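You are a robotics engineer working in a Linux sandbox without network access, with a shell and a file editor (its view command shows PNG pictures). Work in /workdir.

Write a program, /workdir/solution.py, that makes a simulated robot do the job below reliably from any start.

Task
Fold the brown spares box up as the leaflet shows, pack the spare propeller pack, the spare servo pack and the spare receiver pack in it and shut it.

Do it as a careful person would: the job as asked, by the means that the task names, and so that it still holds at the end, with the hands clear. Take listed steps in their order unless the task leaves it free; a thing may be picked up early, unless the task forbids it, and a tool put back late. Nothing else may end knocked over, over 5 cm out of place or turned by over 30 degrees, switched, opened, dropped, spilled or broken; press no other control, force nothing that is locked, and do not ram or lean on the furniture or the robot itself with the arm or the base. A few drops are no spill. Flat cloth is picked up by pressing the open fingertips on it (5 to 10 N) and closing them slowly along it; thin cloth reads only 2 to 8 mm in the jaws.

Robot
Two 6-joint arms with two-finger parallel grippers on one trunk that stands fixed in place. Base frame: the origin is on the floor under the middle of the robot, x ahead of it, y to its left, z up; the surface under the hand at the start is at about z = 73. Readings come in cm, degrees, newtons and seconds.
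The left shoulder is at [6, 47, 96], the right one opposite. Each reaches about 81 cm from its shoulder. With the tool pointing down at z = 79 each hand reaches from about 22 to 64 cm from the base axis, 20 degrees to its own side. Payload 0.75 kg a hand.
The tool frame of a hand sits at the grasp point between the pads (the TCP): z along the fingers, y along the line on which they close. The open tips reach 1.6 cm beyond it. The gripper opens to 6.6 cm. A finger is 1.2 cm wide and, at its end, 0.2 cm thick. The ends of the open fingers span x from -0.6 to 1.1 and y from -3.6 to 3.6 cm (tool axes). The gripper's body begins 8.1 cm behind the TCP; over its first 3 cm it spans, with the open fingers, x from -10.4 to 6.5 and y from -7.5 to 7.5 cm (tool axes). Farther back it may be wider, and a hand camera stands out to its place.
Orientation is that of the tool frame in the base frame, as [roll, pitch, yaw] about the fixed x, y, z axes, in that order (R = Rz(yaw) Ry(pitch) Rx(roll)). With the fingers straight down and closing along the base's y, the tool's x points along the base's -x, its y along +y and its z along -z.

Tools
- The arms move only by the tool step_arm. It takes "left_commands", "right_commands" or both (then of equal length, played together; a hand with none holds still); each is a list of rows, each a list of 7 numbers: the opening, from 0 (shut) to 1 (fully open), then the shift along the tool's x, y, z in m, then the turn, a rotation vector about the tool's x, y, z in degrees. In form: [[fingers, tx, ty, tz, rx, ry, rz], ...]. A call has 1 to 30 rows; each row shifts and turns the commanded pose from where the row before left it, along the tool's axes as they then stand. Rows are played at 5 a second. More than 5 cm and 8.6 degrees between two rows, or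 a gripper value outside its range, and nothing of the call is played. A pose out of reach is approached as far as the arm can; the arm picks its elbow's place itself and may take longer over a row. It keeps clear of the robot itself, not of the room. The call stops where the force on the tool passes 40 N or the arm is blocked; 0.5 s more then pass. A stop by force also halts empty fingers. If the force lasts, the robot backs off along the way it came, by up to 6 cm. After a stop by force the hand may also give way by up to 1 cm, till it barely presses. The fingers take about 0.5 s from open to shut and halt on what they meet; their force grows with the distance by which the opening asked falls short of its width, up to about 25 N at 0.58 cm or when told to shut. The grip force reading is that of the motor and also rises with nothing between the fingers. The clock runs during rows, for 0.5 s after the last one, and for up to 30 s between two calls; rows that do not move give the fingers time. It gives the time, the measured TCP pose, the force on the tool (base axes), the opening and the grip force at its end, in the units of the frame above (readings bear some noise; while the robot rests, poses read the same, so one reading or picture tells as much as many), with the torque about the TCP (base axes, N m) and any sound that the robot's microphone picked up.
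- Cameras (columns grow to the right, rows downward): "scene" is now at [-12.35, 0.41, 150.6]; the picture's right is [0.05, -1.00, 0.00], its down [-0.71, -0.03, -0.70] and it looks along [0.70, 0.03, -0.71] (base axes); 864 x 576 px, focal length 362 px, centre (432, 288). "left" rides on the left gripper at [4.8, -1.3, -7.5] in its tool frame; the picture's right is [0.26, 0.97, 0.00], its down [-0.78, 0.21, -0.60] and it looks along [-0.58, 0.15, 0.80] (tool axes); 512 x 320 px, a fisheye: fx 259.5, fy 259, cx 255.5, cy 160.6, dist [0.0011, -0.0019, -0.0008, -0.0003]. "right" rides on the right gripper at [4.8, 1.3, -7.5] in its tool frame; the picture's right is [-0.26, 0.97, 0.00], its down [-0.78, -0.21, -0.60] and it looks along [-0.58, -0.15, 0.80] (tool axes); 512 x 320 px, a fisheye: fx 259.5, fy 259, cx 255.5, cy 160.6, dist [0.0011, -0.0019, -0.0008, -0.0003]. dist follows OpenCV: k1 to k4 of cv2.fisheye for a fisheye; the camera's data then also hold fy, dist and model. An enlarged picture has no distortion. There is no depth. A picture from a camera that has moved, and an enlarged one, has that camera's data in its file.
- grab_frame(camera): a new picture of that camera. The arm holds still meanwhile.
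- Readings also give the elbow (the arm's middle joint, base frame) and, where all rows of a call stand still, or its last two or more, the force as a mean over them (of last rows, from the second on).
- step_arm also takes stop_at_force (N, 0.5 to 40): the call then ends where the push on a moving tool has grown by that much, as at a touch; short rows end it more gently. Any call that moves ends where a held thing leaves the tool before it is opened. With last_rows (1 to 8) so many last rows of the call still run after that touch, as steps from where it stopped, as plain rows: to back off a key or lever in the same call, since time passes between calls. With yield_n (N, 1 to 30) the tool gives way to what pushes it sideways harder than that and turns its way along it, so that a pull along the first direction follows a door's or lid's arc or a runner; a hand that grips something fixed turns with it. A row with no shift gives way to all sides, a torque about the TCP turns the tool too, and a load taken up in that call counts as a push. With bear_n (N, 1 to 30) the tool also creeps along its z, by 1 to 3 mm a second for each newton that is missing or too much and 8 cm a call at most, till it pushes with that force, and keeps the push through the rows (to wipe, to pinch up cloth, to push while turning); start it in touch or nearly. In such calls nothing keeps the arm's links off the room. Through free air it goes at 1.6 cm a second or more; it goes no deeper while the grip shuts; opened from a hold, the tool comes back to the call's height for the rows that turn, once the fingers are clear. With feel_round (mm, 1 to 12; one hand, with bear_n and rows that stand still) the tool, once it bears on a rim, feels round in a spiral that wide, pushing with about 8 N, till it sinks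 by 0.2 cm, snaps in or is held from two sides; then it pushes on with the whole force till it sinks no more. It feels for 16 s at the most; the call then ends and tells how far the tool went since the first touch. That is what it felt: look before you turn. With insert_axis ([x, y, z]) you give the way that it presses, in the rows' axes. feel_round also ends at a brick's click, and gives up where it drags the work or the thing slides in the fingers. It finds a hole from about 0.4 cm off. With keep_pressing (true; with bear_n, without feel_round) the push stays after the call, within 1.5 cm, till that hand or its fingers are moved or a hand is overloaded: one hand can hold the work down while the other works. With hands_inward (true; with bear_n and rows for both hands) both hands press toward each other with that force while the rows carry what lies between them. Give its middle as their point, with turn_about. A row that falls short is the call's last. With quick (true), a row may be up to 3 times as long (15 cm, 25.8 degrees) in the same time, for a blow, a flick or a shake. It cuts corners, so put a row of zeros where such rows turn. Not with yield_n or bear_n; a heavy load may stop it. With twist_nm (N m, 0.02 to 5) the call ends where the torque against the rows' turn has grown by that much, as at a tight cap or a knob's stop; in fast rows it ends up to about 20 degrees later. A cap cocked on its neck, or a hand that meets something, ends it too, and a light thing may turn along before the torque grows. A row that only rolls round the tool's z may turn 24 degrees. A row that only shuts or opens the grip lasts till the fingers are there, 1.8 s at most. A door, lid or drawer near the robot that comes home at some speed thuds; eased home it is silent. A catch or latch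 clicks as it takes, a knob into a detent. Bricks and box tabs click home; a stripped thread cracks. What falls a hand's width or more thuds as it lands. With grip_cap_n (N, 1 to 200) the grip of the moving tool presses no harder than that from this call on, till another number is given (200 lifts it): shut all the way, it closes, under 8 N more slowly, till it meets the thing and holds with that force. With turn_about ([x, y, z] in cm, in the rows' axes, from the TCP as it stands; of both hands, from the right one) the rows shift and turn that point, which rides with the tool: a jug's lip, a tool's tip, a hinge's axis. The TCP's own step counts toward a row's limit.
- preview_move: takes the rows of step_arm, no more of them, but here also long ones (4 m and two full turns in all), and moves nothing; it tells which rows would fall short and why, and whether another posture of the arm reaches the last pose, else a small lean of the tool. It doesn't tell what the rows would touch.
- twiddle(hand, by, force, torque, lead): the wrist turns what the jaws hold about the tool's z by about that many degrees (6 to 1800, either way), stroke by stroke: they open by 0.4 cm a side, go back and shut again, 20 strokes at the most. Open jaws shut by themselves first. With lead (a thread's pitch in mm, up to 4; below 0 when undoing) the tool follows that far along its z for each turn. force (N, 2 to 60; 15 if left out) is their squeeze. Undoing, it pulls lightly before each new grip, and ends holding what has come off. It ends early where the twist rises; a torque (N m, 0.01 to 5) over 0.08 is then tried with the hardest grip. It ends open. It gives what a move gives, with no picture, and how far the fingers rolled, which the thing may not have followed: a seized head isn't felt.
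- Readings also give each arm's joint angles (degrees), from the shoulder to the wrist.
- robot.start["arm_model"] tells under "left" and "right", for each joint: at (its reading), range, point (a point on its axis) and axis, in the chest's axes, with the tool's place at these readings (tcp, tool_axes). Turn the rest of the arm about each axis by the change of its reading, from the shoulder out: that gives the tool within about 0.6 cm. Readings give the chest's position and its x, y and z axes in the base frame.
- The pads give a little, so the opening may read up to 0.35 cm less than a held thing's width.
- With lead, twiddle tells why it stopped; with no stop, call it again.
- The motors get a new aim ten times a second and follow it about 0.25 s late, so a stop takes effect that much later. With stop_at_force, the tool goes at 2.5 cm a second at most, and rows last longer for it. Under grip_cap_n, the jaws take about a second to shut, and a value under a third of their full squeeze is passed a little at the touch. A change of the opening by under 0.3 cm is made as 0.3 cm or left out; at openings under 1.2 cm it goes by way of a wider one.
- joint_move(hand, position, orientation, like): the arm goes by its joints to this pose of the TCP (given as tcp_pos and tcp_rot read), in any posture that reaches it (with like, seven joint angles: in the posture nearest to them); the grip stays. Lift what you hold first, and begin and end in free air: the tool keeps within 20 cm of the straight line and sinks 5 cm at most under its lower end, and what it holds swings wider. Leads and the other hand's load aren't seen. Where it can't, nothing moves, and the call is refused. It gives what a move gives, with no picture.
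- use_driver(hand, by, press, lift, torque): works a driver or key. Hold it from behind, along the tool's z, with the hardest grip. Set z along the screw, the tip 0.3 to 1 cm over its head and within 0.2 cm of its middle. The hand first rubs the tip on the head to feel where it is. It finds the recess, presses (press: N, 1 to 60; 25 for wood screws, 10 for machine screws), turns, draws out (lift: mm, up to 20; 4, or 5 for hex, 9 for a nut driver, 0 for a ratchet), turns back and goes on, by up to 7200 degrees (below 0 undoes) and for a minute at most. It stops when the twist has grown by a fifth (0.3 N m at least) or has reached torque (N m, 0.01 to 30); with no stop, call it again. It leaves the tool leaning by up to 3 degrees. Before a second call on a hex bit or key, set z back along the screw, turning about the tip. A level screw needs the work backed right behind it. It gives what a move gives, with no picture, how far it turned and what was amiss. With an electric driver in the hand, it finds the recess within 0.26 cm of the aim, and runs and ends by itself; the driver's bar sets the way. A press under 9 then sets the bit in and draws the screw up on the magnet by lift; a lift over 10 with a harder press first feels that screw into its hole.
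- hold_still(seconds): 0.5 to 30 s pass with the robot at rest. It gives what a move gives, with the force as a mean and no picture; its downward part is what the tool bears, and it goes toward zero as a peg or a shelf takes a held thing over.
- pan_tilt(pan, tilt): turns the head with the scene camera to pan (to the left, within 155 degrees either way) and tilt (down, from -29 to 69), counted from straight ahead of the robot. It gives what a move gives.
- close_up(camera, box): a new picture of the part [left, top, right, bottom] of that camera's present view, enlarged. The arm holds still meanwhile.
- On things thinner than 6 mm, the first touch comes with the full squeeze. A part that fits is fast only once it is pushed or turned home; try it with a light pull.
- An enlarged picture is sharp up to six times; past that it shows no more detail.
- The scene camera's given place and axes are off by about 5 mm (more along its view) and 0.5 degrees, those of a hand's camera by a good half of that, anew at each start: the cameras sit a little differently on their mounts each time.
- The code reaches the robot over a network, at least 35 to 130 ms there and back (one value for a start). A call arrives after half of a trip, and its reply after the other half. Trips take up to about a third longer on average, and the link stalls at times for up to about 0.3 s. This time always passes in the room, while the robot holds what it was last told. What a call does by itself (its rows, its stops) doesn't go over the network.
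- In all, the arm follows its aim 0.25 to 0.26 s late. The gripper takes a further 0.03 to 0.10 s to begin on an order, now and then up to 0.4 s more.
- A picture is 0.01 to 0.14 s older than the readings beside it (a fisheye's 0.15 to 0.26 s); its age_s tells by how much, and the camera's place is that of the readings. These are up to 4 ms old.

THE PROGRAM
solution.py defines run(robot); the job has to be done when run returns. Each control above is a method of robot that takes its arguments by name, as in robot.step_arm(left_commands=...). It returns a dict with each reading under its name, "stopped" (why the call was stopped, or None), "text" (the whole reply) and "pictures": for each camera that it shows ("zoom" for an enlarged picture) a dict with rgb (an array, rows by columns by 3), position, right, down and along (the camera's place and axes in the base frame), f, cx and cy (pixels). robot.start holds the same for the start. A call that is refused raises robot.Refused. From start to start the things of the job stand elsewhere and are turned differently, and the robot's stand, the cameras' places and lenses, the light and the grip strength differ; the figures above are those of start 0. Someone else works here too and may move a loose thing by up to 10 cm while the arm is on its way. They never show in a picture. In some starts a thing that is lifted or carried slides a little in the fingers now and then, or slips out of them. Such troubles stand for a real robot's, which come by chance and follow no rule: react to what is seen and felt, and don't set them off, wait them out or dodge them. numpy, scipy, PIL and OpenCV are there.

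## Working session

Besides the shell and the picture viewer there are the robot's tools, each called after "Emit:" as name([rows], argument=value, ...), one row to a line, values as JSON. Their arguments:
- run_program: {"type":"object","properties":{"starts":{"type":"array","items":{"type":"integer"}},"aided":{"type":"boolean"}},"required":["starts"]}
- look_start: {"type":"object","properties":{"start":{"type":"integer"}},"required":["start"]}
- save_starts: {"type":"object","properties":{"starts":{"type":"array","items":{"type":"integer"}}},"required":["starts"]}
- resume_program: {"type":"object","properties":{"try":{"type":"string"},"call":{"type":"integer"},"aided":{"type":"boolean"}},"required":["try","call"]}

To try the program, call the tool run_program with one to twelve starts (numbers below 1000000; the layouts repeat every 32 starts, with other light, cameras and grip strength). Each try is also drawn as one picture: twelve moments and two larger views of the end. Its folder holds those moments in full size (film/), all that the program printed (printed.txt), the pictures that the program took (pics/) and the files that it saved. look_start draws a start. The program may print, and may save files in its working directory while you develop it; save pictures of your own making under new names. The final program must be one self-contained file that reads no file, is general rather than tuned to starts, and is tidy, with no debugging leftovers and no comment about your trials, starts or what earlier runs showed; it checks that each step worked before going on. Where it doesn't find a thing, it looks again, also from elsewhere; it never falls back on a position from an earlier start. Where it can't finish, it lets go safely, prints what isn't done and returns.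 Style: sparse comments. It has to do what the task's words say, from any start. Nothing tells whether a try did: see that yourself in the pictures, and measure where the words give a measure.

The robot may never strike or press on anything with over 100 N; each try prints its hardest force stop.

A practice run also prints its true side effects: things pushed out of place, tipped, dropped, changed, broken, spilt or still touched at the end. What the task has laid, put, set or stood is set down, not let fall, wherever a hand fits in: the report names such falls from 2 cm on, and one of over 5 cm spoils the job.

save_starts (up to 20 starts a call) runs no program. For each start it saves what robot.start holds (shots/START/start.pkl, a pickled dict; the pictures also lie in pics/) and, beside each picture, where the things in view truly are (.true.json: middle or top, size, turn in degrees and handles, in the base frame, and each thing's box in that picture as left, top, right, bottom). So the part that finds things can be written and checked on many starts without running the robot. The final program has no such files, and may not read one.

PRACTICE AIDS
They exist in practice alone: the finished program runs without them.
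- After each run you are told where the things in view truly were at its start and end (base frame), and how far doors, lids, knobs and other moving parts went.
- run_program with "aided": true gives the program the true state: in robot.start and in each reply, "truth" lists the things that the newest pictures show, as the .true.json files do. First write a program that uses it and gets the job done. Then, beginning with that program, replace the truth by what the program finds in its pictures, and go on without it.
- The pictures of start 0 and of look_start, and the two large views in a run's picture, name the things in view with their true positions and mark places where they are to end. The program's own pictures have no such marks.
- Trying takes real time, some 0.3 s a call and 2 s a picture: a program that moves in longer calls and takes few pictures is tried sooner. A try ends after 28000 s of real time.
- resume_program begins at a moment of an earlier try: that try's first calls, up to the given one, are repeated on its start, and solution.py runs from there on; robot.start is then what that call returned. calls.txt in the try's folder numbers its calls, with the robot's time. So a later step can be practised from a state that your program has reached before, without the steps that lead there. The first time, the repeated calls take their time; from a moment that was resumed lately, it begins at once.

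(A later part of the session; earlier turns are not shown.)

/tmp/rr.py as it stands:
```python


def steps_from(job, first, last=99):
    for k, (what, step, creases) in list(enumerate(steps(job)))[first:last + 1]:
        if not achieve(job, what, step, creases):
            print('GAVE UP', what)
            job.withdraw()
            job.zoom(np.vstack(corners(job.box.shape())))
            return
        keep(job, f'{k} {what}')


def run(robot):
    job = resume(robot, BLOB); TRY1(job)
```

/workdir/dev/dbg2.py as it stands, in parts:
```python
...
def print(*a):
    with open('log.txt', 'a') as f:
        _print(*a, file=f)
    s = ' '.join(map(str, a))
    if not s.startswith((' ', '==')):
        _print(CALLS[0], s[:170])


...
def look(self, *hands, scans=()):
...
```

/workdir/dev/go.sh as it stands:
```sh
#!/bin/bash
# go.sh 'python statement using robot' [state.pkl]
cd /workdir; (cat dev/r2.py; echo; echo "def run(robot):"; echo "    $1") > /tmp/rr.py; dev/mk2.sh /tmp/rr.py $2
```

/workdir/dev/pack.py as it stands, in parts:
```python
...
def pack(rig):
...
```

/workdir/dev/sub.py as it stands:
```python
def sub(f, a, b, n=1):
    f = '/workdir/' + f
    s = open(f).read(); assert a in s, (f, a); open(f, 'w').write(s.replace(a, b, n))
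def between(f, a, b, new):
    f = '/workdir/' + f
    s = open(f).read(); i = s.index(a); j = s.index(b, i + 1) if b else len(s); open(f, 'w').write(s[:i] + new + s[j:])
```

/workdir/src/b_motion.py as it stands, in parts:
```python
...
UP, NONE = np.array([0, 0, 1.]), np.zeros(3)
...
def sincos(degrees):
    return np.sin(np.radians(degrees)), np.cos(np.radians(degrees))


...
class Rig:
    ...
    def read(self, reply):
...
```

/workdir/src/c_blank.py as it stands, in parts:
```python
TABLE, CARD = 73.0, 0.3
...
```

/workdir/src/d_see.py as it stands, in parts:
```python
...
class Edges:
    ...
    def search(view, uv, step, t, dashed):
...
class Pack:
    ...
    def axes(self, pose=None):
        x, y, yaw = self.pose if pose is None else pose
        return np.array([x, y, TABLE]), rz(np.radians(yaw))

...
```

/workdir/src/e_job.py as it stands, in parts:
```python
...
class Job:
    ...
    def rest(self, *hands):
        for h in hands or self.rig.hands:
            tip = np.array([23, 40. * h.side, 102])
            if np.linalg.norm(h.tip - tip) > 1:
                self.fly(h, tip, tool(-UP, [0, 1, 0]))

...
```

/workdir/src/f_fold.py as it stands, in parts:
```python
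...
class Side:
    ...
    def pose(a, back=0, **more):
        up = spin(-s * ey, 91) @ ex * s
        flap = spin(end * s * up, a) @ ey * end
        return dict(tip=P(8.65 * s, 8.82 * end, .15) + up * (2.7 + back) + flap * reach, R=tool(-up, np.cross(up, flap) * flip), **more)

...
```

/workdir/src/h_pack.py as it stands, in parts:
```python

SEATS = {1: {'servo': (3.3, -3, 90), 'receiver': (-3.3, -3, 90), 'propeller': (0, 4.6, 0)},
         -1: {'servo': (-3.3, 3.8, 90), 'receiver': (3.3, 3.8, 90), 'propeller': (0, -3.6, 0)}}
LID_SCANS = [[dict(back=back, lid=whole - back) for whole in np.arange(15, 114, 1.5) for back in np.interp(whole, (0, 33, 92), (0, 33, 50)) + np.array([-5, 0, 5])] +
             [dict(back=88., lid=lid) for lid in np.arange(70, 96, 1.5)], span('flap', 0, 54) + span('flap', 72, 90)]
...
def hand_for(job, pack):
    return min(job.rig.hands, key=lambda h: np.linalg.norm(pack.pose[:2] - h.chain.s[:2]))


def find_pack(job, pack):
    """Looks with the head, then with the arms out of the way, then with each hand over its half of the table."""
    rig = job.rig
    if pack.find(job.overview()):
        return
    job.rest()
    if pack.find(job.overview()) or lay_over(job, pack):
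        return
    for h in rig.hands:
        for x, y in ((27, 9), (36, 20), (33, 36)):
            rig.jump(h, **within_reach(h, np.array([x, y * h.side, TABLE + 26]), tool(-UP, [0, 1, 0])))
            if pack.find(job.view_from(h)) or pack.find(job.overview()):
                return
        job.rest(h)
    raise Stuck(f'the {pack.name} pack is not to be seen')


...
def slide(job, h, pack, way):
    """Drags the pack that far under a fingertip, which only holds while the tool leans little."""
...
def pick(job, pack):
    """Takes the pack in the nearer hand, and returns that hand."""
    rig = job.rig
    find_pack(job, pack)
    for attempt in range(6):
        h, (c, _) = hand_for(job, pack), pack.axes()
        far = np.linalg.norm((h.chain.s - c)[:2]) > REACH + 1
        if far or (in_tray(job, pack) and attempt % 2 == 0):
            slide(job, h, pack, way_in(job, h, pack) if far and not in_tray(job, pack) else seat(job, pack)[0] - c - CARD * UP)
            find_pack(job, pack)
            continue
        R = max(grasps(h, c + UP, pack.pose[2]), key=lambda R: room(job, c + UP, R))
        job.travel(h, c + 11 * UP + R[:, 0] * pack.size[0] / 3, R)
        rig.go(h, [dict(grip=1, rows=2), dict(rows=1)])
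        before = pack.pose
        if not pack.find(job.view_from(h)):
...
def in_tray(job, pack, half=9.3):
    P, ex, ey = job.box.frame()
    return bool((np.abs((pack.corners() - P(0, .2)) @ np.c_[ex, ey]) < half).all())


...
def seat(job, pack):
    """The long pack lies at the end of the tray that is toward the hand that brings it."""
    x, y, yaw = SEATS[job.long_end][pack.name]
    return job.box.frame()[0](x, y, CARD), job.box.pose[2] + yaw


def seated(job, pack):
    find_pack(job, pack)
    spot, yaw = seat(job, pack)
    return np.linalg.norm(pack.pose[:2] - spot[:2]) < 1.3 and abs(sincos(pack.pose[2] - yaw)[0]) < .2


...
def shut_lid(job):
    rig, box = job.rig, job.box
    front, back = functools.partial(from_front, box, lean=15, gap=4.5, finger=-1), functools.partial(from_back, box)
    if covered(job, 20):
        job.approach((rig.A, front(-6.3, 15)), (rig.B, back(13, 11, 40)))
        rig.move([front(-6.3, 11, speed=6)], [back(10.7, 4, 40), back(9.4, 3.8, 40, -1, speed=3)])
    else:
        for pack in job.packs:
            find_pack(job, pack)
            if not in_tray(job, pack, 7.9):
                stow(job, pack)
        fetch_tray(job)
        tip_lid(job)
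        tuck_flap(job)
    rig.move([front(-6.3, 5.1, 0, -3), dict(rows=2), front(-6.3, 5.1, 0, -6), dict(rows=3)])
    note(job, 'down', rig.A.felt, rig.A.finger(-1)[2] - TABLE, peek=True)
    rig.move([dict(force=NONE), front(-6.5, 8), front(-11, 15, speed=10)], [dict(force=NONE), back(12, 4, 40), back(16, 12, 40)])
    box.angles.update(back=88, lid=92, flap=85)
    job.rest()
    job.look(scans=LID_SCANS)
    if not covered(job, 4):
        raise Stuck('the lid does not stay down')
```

Emit:
resume_program(try="115_start237", call=417, aided=true)

```text
start 237: the program ran to its end; ended at 1018 s after 209 calls; force stops 0; side effects: none; picture: runs/121_start237/film.png
truly, at the start (base frame, cm): brown spares box middle [46.0, 5.9, 73.1], turned 173.0 degrees; spare propeller pack middle [40.7, -37.5, 73.9], turned -62.0 degrees; brown spares box inside top [46.0, 5.7, 73.3], turned 173.0 degrees; spare servo pack middle [37.5, 33.3, 74.0], turned -78.0 degrees; spare receiver pack middle [55.9, 35.5, 74.0], turned 129.0 degrees; brown spares box right back ear middle [33.7, -4.2, 73.1], turned to 0.0 degrees (shut 90.0, open 0.0); brown spares box right lid wing middle [33.4, -15.7, 73.1], turned to 0.0 degrees (shut 90.0, open 0.0); brown spares box back wall middle [44.7, -5.6, 73.1], turned to -0.0 degrees (shut 90.0, open 0.0); brown spares box inner wall middle [47.9, 22.6, 73.1], turned to 0.0 degrees (shut 90.0, open 0.0); brown spares box lid middle [43.4, -16.5, 73.1], turned to 0.0 degrees (shut 90.0, open 0.0); brown spares box right side middle [35.0, 7.1, 73.1], turned to 0.0 degrees (shut 90.0, open 0.0); brown spares box wall top middle [47.6, 20.0, 73.1], turned to -0.0 degrees (shut 90.0, open 0.0); brown spares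 box right front ear middle [36.4, 18.8, 73.1], turned to -0.0 degrees (shut 90.0, open 0.0); brown spares box front wall middle [47.3, 17.3, 73.1], turned to -0.0 degrees (shut 90.0, open 0.0); brown spares box lid flap middle [42.2, -27.0, 73.1], turned to 0.0 degrees (shut 90.0, open 0.0); brown spares box left back ear middle [55.6, -6.8, 73.1], turned to 0.0 degrees (shut 90.0, open 0.0)
truly, at the end (base frame, cm): brown spares box middle [37.5, 5.8, 73.1], turned 173.0 degrees; brown spares box inside top [37.4, 5.6, 73.3], turned 173.0 degrees; brown spares box wall top middle [38.6, 14.5, 77.9], turned to 84.9 degrees (shut 90.0, open 0.0); brown spares box front wall middle [38.6, 14.9, 75.5], turned to 89.4 degrees (shut 90.0, open 0.0); brown spares box inner wall middle [38.5, 14.2, 75.6], turned to 94.2 degrees (shut 90.0, open 0.0); brown spares box lid flap middle [38.5, 13.7, 75.6], turned to 86.1 degrees (shut 90.0, open 0.0); brown spares box right side middle [28.9, 6.8, 75.5], turned to 90.2 degrees (shut 90.0, open 0.0); brown spares box right lid wing middle [29.3, 6.4, 75.9], turned to 90.5 degrees (shut 90.0, open 0.0)
truly, parts that move: brown spares box right back ear turns from 90 (shut) to 0 (open) degrees: 0 at the start, -34.8 to 158.7 on the way, 89.4 at the end; brown spares box right lid wing turns from 90 (shut) to 0 (open) degrees: 0 at the start, -0.1 to 153.3 on the way, 90.5 at the end; brown spares box back wall turns from 90 (shut) to 0 (open) degrees: -0 at the start, -0.5 to 90.5 on the way, 87.4 at the end; brown spares box inner wall turns from 90 (shut) to 0 (open) degrees: 0 at the start, 0 to 105.3 on the way, 94.2 at the end; brown spares box lid turns from 90 (shut) to 0 (open) degrees: 0 at the start, -6.6 to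 93.6 on the way, 93.6 at the end; brown spares box right side turns from 90 (shut) to 0 (open) degrees: 0 at the start, 0 to 148.7 on the way, 90.2 at the end; brown spares box wall top turns from 90 (shut) to 0 (open) degrees: -0 at the start, -0 to 93 on the way, 84.9 at the end; brown spares box right front ear turns from 90 (shut) to 0 (open) degrees: -0 at the start, -34.9 to 159.8 on the way, 89.6 at the end
598 shut the lid: the lid does not stay down
```

```bash
cd /workdir && L=runs/121_start237/log.txt; grep " find " $L | awk '{k=$3" "$4" "$5; n[k]++} END{for(k in n) print k, n[k]}' | sort; grep " find " $L | grep True | python3 -c "
import sys,re
for l in sys.stdin:
    e=[float(x) for x in re.search(r'e\[(.*)\]',l)[1].split()]
    if max(abs(e[0]),abs(e[1]),abs(e[2])/6)>.55: print(l.rstrip())
" | head -30; grep -v " find " $L | cut -c1-170; grep " find " $L | tail -12
```

```text
propeller hand False 8
propeller hand True 8
propeller head False 1
propeller head True 24
receiver hand False 8
receiver hand True 9
receiver head False 1
receiver head True 26
servo hand False 8
servo hand True 10
servo head False 1
servo head True 27
 441 find receiver head True true 55.9,35.5,129 z74.0 tilt0 e[-0.4 0.6 1.4]
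 444 find receiver head True true 55.9,35.5,129 z74.0 tilt0 e[-0.4 0.6 1.6]
 447 find receiver head True true 55.9,35.5,129 z74.0 tilt0 e[-0.4 0.6 1.6]
 450 find propeller hand True true 35.3,-1.1,172 z74.2 tilt0 e[-0.7 0.4 -2.2]
 450 find servo hand True true 37.5,33.3,-78 z74.0 tilt0 e[-1 0.4 -0.8]
 450 find receiver head True true 55.9,35.5,129 z74.0 tilt0 e[-0.4 0.6 1.4]
 453 find receiver head True true 55.9,35.5,129 z74.0 tilt0 e[-0.4 0.6 1.4]
 457 find servo hand True true 37.5,33.3,-78 z74.0 tilt0 e[-0.3 0.9 0.7]
 457 find receiver head True true 55.9,35.5,129 z74.0 tilt0 e[-0.4 0.6 1.4]
 460 find receiver head True true 55.9,35.5,129 z74.0 tilt0 e[-0.4 0.6 1.4]
 463 find receiver head True true 55.9,35.5,129 z74.0 tilt0 e[-0.4 0.6 1.6]
 466 find propeller hand True true 35.3,-1.1,172 z74.2 tilt0 e[-0.1 0.6 0.7]
 466 find receiver hand True true 55.9,35.5,129 z74.0 tilt0 e[-0.3 0.8 -6]
 466 find receiver head True true 55.9,35.5,129 z74.0 tilt0 e[-0.4 0.6 1.3]
 470 find receiver head True true 55.9,35.5,129 z74.0 tilt0 e[-0.4 0.6 1.6]
 477 find servo hand True true 37.5,33.3,-78 z74.0 tilt0 e[-0.6 0.3 0.4]
 483 find servo head True true 31.3,28.6,-78 z74.0 tilt0 e[-0.6 0.3 0]
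 487 find servo hand True true 31.3,28.6,-78 z74.0 tilt0 e[-0.6 0.2 0.8]
 504 find receiver head True true 55.9,35.5,129 z74.0 tilt0 e[-0.4 0.6 1.4]
 505 find receiver head True true 55.9,35.5,129 z74.0 tilt0 e[-0.4 0.6 1.6]
 509 find receiver hand True true 55.9,35.5,129 z74.0 tilt0 e[-0.8 0.6 0.8]
 536 find propeller hand True true 35.1,-0.9,172 z74.2 tilt0 e[-0.6 0.4 -3.4]
 536 find receiver hand True true 40.1,6.1,82 z74.3 tilt0 e[-0.6 0.4 1.9]
 543 find servo hand True true 33.7,7.1,-98 z74.3 tilt0 e[-0 1 1.1]
 549 find receiver hand True true 40.1,6.1,82 z74.3 tilt0 e[-0.6 1 2.5]
 552 find propeller hand True true 35.1,-0.9,172 z74.2 tilt0 e[0.1 0.8 -1.3]
 552 find receiver hand True true 40.1,6.1,82 z74.3 tilt0 e[0.3 0.9 0.6]
 440 look 36.9,3.6,172 e[-0.3 0.4 0.3] q0.93 rfe=90 fw=89 top=85(+3) iw=94(-3) rw=92 lw=93 flap=52(+2)
== 14 pack the propeller pack @471
 481 grip servo 0.00 [0.5 0.2 1.4] 0 [-3.6 -6.4 -0.4 0] 
 491 grip servo 4.35 [-0.7 0.5 2.8] -0.20 [-0.5 0.5 -0.5 0] 
 494 look 36.9,3.6,172 e[-0.3 0.4 0.3] q0.93 rs=90 ls=91 lfe=90 rbe=91 lbe=91 bw=32
 497 over -0.30 [-0.5 0.1 -0.5 0] 
 499 set 4.35 [-1.3 1.6 6] [-0.2 0.1 -0.1] 
 502 look 36.6,3.8,173 e[-0.4 0.4 0.8] q0.94 
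== 15 pack the servo pack @503
 513 grip receiver 4.35 [-2.3 0.2 2.3] -0.20 [-1.2 0.1 -0.5 0] 
 519 over -0.30 [-0.6 0 -0.4 0] 
 521 set 4.35 [0.2 -1.3 7] [-0.2 0.1 -0] 
== 16 pack the receiver pack @526
 571 look 36.7,3.9,173 e[-0.3 0.3 0.8] q0.87 bw=90 lid=66 flap=52(-2)
 571 opening 23.41 [-2.7 -4.4 3.1] 
 573 A on [-9.2 10.7] [-1.7 -1.3 -0.1] [-4 3.5 1.4] flap=56
 576 tuck [-8.4 10.5 1.4 4.6 9.1 -2.6] flap=72
 578 tuck [-7.9 10.4 1.8 5.2 9.1 -2] flap=84
 580 tuck [-7.6 9 2.5 4.6 9.1 -1.5] flap=101
 582 tuck [-7.7 8 2.8 3.6 9.1 -1] lid=68 flap=104
 584 tuck [-7.5 7.4 3 2.9 9.2 -0.5] lid=72 flap=109
 586 tuck [-7.7 6.3 2.6 3.2 9.2 -0.1] lid=77
 588 tuck [-7.6 5.9 2.2 2.2 9.2 0.3] flap=114
 591 look 36.9,4.3,173 e[-0.3 0.3 0.9] q0.95 bw=89 lid=79 flap=94(-16)
 593 down [-9 7 33] 7.56 
 597 look 37.2,5.6,173 e[-0.3 0.4 1.2] q0.89 bw=47 lid=45 rw=92(+3) flap=64(+4)
shut the lid: the lid does not stay down
 600 look 37.2,5.6,173 e[-0.3 0.4 1.2] q0.92 bw=47 lid=45 rw=92(+7) flap=64(+4)
 612 look 37.2,5.6,173 e[-0.3 0.4 1.2] q0.62 flap=64
 618 look 37.2,5.4,173 e[-0.3 0.3 0.8] q0.87 rbe=89(-6) bw=85 lid=75
 618 opening 18.83 [-2.6 -5 1.5] 
 621 look 37.2,5.4,173 e[-0.3 0.3 0.8] q0.88 lid=74
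 621 opening 20.97 [5 6 -1.1] 
 623 A on [-8.7 9.4] [-1.4 -1.3 1.5] [-2.5 3.2 3] flap=70
 626 tuck [-8.1 9.3 1.2 3 9.2 -2.9] flap=85
 628 tuck [-8 9.1 0.7 4.2 9.2 -2.8] flap=90
 630 tuck [-7.7 9 1.5 4.3 9.2 -2.6] flap=97
 632 tuck [-7.8 8.2 2.1 2.3 9.2 -2.3] flap=100
 634 tuck [-7.7 7.2 2.4 1.9 9.2 -2] lid=76 flap=105
 636 tuck [-7.8 6.4 2.4 2 9.2 -1.6] lid=80
 638 tuck [-7.9 5.5 2.4 0.4 9.2 -1.1] lid=84
 641 look 37.2,6.1,173 e[-0.3 0.4 0.4] q0.96 bw=87 lid=86 lw=92(+5) flap=90(-17)
 643 down [0.4 -0.9 2.7] 4.68 lid=94 flap=86
 647 look 37.1,6.2,174 e[-0.4 0.4 0.6] q0.93 bw=87 lid=94(-3) flap=86(-11)
== 17 shut the lid @648
 558 find propeller head True true 35.1,-0.9,172 z74.2 tilt0 e[-0.1 0.2 1.9]
 559 find servo head True true 33.7,7.1,-98 z74.3 tilt0 e[-0.1 0.4 1.2]
 560 find receiver head True true 40.1,6.1,82 z74.3 tilt0 e[0.1 0.5 -1.1]
 601 find propeller head True true 35.7,0.8,173 z74.2 tilt0 e[-0 0.3 1.1]
 602 find servo head True true 34.2,8.9,-98 z74.3 tilt0 e[-0.2 0.4 -0.1]
 603 find receiver head True true 40.7,7.9,82 z74.3 tilt0 e[0.2 0.5 -2.6]
 605 find propeller head True true 35.7,0.8,173 z74.2 tilt0 e[-0 0.3 1.1]
 606 find servo head True true 34.2,8.9,-98 z74.3 tilt0 e[-0.1 0.4 1.4]
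 607 find receiver head True true 40.7,7.9,82 z74.3 tilt0 e[0.2 0.5 -2.7]
 648 find propeller head False true 35.7,1.3,173 z74.2 tilt0 e[0 0 0]
 648 find servo head False true 34.1,9.5,-97 z74.3 tilt0 e[0 0 0]
 648 find receiver head False true 40.7,8.5,82 z74.3 tilt0 e[0 0 0]
```

```bash
cd /workdir && for f in runs/116*/log.txt runs/100*/log.txt runs/09[4-8]*/log.txt; do awk '/== 13/{p=1} /== 14/{p=0} p' $f | grep "grip prop\|over\|set\|find prop" | tail -4 | cut -c1-110 | sed "s|^|$(echo $f | cut -d/ -f2) |"; done | head -44
```

```text
116_start214  440 grip propeller 3.82 [0.3 0.4 2.6] 0.15 [0.1 -0.2 -0.3 0] 
116_start214  447 over 0.25 [-0.5 0.2 -0.3 8] 
116_start214  449 set 3.82 [-5 -9 9] [-0.2 -0.2 0.1] 
116_start214  453 find propeller head True true 35.5,-1.7,-7 z74.2 tilt0 e[0.8 0.2 0]
116_start237  426 grip propeller 3.84 [-0.7 -0.2 2.3] -0.05 [-0.1 -0.2 -0.4 0] 
116_start237  433 over 0.05 [-0 0.2 -0.3 8] 
116_start237  435 set 3.84 [-2.9 -3.9 4.9] [-0.2 0.1 0] 
116_start237  439 find propeller head True true 36.0,-1.1,172 z74.2 tilt0 e[0.1 0.3 1.5]
100_start111  417 grip propeller 3.83 [0.5 0.4 2.6] -0.15 [-0.2 0.2 -0.3 0] 
100_start111  423 over -0.15 [0.1 -0.3 -0.5 8] 
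100_start111  425 set 3.83 [-7 -8 3.6] [0 -0.4 -0.1] 
100_start111  429 find propeller head True true 36.7,-0.8,-6 z74.2 tilt0 e[0.1 -0.2 -0.3]
100_start123  408 grip propeller 3.81 [-1.3 -0.8 2.8] -0.05 [0.3 0.5 -0.4 0] 
100_start123  414 over -0.25 [-0.3 0.2 -0.5 8] 
100_start123  416 set 3.81 [-4.3 -4.7 4.3] [0.1 -0.3 -0.2] 
100_start123  420 find propeller head True true 36.2,-1.3,172 z74.2 tilt0 e[0.5 0.1 0.6]
100_start150  448 grip propeller 3.82 [0.8 0.6 3.6] -0.35 [-0.2 0 -0.4 0] 
100_start150  455 over -0.35 [-0.9 0.1 -0.4 8] 
100_start150  457 set 3.82 [-0.7 0.7 6] [-0.1 -0 -0] 
100_start150  461 find propeller head True true 35.7,-1.2,-7 z74.2 tilt0 e[0.6 0.1 -0.3]
100_start184  405 grip propeller 3.81 [-1.7 -0.3 2.5] -0.45 [-0.8 -0.2 -0.5 0] 
100_start184  412 over -0.25 [-0.6 0.2 -0.4 8] 
100_start184  414 set 3.81 [1.1 1.2 4.5] [0.1 -0.1 -0.1] 
100_start184  418 find propeller head True true 36.5,-1.3,173 z74.2 tilt0 e[0.3 0 -0]
```

```bash
cd /workdir && python3 - <<'E'
exec(open('/workdir/dev/sub.py').read())
sub('src/h_pack.py', "'propeller': (0, 4.6, 0)}", "'propeller': (-.4, 4.6, 0)}")
sub('src/h_pack.py', "'propeller': (0, -3.6, 0)}}\n", "'propeller': (-.4, -3.6, 0)}}\nWITHIN_WINGS = 7.6, 7.9\n")
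sub('src/h_pack.py', "abs(sincos(pack.pose[2] - yaw)[0]) < .2\n", "abs(sincos(pack.pose[2] - yaw)[0]) < .2 and in_tray(job, pack, WITHIN_WINGS)\n")
sub('src/h_pack.py', "if not in_tray(job, pack, 7.9):", "if not in_tray(job, pack, WITHIN_WINGS):")
sub('src/h_pack.py', '''    job.rest()
    if seated(job, pack):
        return
    h = pick(job, pack)
''', '''    job.rest()
    if not seated(job, pack) and in_tray(job, pack):
        slide(job, hand_for(job, pack), pack, seat(job, pack)[0] - pack.axes()[0] - CARD * UP)
        job.rest()
        job.look()
    if seated(job, pack):
        return
    h = pick(job, pack)
''')
sub('src/h_pack.py', "(in_tray(job, pack) and attempt % 2 == 0)", "(in_tray(job, pack) and attempt % 3 == 2)")
E
dev/go.sh 'job = resume(robot, BLOB); job.rig.sync(); job.look(); SAID["all"] = True; steps_from(job, 14)' runs/116_start237/state_439.pkl
```

```text
(no output)
```

Emit:
resume_program(try="115_start237", call=417, aided=true)

```text
start 237: the program ran to its end; ended at 965 s after 132 calls; force stops 0; side effects: none; picture: runs/122_start237/film.png
truly, at the start (base frame, cm): brown spares box middle [46.0, 5.9, 73.1], turned 173.0 degrees; spare propeller pack middle [40.7, -37.5, 73.9], turned -62.0 degrees; brown spares box inside top [46.0, 5.7, 73.3], turned 173.0 degrees; spare servo pack middle [37.5, 33.3, 74.0], turned -78.0 degrees; spare receiver pack middle [55.9, 35.5, 74.0], turned 129.0 degrees; brown spares box right back ear middle [33.7, -4.2, 73.1], turned to 0.0 degrees (shut 90.0, open 0.0); brown spares box right lid wing middle [33.4, -15.7, 73.1], turned to 0.0 degrees (shut 90.0, open 0.0); brown spares box back wall middle [44.7, -5.6, 73.1], turned to -0.0 degrees (shut 90.0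, open 0.0); brown spares box inner wall middle [47.9, 22.6, 73.1], turned to 0.0 degrees (shut 90.0, open 0.0); brown spares box lid middle [43.4, -16.5, 73.1], turned to 0.0 degrees (shut 90.0, open 0.0); brown spares box right side middle [35.0, 7.1, 73.1], turned to 0.0 degrees (shut 90.0, open 0.0); brown spares box wall top middle [47.6, 20.0, 73.1], turned to -0.0 degrees (shut 90.0, open 0.0); brown spares box right front ear middle [36.4, 18.8, 73.1], turned to -0.0 degrees (shut 90.0, open 0.0); brown spares box front wall middle [47.3, 17.3, 73.1], turned to -0.0 degrees (shut 90.0, open 0.0); brown spares box lid flap middle [42.2, -27.0, 73.1], turned to 0.0 degrees (shut 90.0, open 0.0); brown spares box left back ear middle [55.6, -6.8, 73.1], turned to 0.0 degrees (shut 90.0, open 0.0)
truly, at the end (base frame, cm): brown spares box middle [38.0, 3.9, 73.1], turned 172.0 degrees; brown spares box inside top [37.9, 3.7, 73.3], turned 172.0 degrees; brown spares box right front ear middle [33.5, 13.4, 75.5], turned to 89.6 degrees (shut 90.0, open 0.0); brown spares box wall top middle [39.2, 12.6, 77.9], turned to 84.9 degrees (shut 90.0, open 0.0); brown spares box front wall middle [39.2, 13.0, 75.5], turned to 89.4 degrees (shut 90.0, open 0.0); brown spares box inner wall middle [39.1, 12.3, 75.6], turned to 94.2 degrees (shut 90.0, open 0.0); brown spares box lid flap middle [39.0, 11.8, 75.4], turned to 85.4 degrees (shut 90.0, open 0.0)
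truly, parts that move: brown spares box right back ear turns from 90 (shut) to 0 (open) degrees: 0 at the start, 0 to 90.7 on the way, 89.7 at the end; brown spares box right lid wing turns from 90 (shut) to 0 (open) degrees: 0 at the start, 0 to 91.8 on the way, 91.5 at the end; brown spares box back wall turns from 90 (shut) to 0 (open) degrees: -0 at the start, -0 to 90.5 on the way, 87.5 at the end; brown spares box inner wall turns from 90 (shut) to 0 (open) degrees: 0 at the start, 0 to 94.2 on the way, 94.2 at the end; brown spares box lid turns from 90 (shut) to 0 (open) degrees: 0 at the start, 0 to 94.3 on the way, 94.3 at the end; brown spares box right side turns from 90 (shut) to 0 (open) degrees: 0 at the start, 0 to 89.8 on the way, 89.5 at the end; brown spares box wall top turns from 90 (shut) to 0 (open) degrees: -0 at the start, -0 to 85 on the way, 84.9 at the end; brown spares box right front ear turns from 90 (shut) to 0 (open) degrees: -0 at the start, -0 to 89.6 on the way, 89.6 at the end
```

```bash
cd /workdir && cat runs/122_start237/log.txt | tail -80; ls runs | tail -5; wc -l src/*.py
```

```text
 440 look 36.9,3.6,172 e[-0.3 0.4 0.3] q0.93 fw=89 top=85(+3) iw=94(-3) rw=92 lw=93 flap=52(+2)
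 441 find propeller head True true 35.3,-1.1,172 z74.2 tilt0 e[-0.2 0.4 0.6]
 444 find propeller hand True true 35.3,-1.1,172 z74.2 tilt0 e[-0.2 0.1 -0.2]
 447 look 37.9,3.6,172 e[-0.4 0.4 0.2] q0.91 rs=90 ls=91 rbe=91 lbe=91 bw=32
 448 find propeller head True true 36.3,-1.2,172 z74.2 tilt0 e[-0 0.3 1.2]
 449 find propeller head True true 36.3,-1.2,172 z74.2 tilt0 e[-0 0.3 1.2]
 453 find propeller hand True true 36.3,-1.2,172 z74.2 tilt0 e[0.1 0.4 0.1]
 457 grip propeller 3.84 [-3.9 -5 1.9] 0.05 [0 -0.2 -0.5 0] 
 460 look 38.0,3.6,172 e[-0.3 0.4 0.3] q0.90 rfe=90
 464 over 0.15 [0.4 0.3 -0.5 1] 
 466 set 3.84 [-5 -8 4.3] [-0.2 -0.2 -0.2] 
 469 look 37.9,3.6,172 e[-0.4 0.4 0.3] q0.91 lfe=90
 470 find propeller head True true 37.8,-1.5,-8 z74.2 tilt0 e[-0.2 0.4 0.8]
== 14 pack the propeller pack @470
 471 find servo head True true 37.5,33.3,-78 z74.0 tilt0 e[-0.5 0.4 -1.1]
 472 find servo head True true 37.5,33.3,-78 z74.0 tilt0 e[-0.5 0.4 -1.1]
 473 find servo head True true 37.5,33.3,-78 z74.0 tilt0 e[-0.5 0.3 -1.3]
 477 find servo hand True true 37.5,33.3,-78 z74.0 tilt0 e[-0.6 0.3 0.5]
 481 grip servo 4.35 [-0.7 0.5 3.8] -0.00 [-0.5 0.5 -0.5 0] 
 487 over -0.00 [-0.4 0.1 -0.4 0] 
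 489 set 4.35 [-0.4 1.1 6] [-0.3 -0 -0] 
 492 look 37.4,3.8,173 e[-0.4 0.4 1.1] q0.91 
 493 find servo head True true 34.4,6.8,-98 z74.3 tilt0 e[-0.2 0.4 1.2]
== 15 pack the servo pack @493
 494 find receiver head True true 55.9,35.5,129 z74.0 tilt0 e[-0.4 0.6 1.6]
 495 find receiver head True true 55.9,35.5,129 z74.0 tilt0 e[-0.4 0.6 1.6]
 496 find receiver head True true 55.9,35.5,129 z74.0 tilt0 e[-0.4 0.6 1.6]
 500 find receiver hand True true 55.9,35.5,129 z74.0 tilt0 e[-0.8 0.7 0.7]
 504 grip receiver 0.00 [-1.4 0.2 1.3] 0 [4.4 -5.4 -0.6 0] 
 506 find receiver head True true 48.1,36.3,141 z74.0 tilt0 e[-0.4 0.5 1.3]
 511 find receiver hand True true 48.1,36.3,141 z74.0 tilt0 e[-0.6 0.4 0.8]
 515 grip receiver 4.35 [-1.5 -0.3 3] 0.40 [0.9 -0.1 -0.3 0] 
 521 over 0.40 [0.4 -0 -0.2 0] 
 523 set 4.35 [-3.8 2.1 9] [-0.2 -0 0.1] 
 528 find receiver head True true 41.0,6.3,82 z74.3 tilt0 e[0.1 0.6 -0.9]
== 16 pack the receiver pack @528
 530 find propeller head True true 37.4,-1.3,-7 z74.2 tilt0 e[0 0.4 0]
 531 find servo head True true 34.4,6.7,-98 z74.3 tilt0 e[-0.1 0.5 1.3]
 532 find receiver head True true 41.0,6.3,82 z74.3 tilt0 e[0.1 0.6 -0.9]
 543 look 37.6,3.8,173 e[-0.2 0.4 0.8] q0.86 bw=90 lid=68 flap=52(-2)
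 543 opening 21.13 [-1.4 -2.4 2.9] 
 545 A on [-9.4 10] [-2.3 -1.7 -0.7] [-3.9 3.4 2] flap=57
 548 tuck [-8.6 9.7 1.2 5.2 9.2 -2.7] flap=74
 550 tuck [-8 9.7 2 5.4 9.2 -2.2] flap=88
 552 tuck [-7.6 9 2.8 4.7 9.2 -1.9] flap=100
 554 tuck [-7.5 8.3 3.2 2.3 9.2 -1.5] flap=104
 556 tuck [-7.5 7.3 2.9 0.6 9.2 -1.2] lid=73 flap=108
 558 tuck [-7.7 6.3 2.4 4.3 9.2 -0.9] lid=78
  >>559 stopped in row 3 (left hand): the held thing left the tool; the commanded pose is now the measured one
 561 tuck [-7.8 5.3 2 1.2 9.3 -0.5] lid=82
 564 look 37.7,4.2,173 e[-0.3 0.4 0.8] q0.94 bw=87 lid=86 flap=90(-15)
 566 down [0.7 -1.3 2.9] 4.43 lid=94 flap=86
 570 look 37.7,4.3,173 e[-0.3 0.4 0.9] q0.93 bw=88 lid=94(-3) flap=85(-10)
 571 find propeller head False true 37.5,-0.8,-8 z74.2 tilt0 e[0 0 0]
 571 find servo head False true 34.5,7.3,-98 z74.3 tilt0 e[0 0 0]
 571 find receiver head False true 41.1,6.9,82 z74.3 tilt0 e[0 0 0]
== 17 shut the lid @571
118_start214
119_start214
120_start214
121_start237
122_start237
   77 src/a_kin.py
  185 src/b_motion.py
   84 src/c_blank.py
  326 src/d_see.py
  169 src/e_job.py
  352 src/f_fold.py
  188 src/g_back.py
  375 src/h_pack.py
   48 src/y_run.py
   13 src/z_main.py
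 1817 total
```

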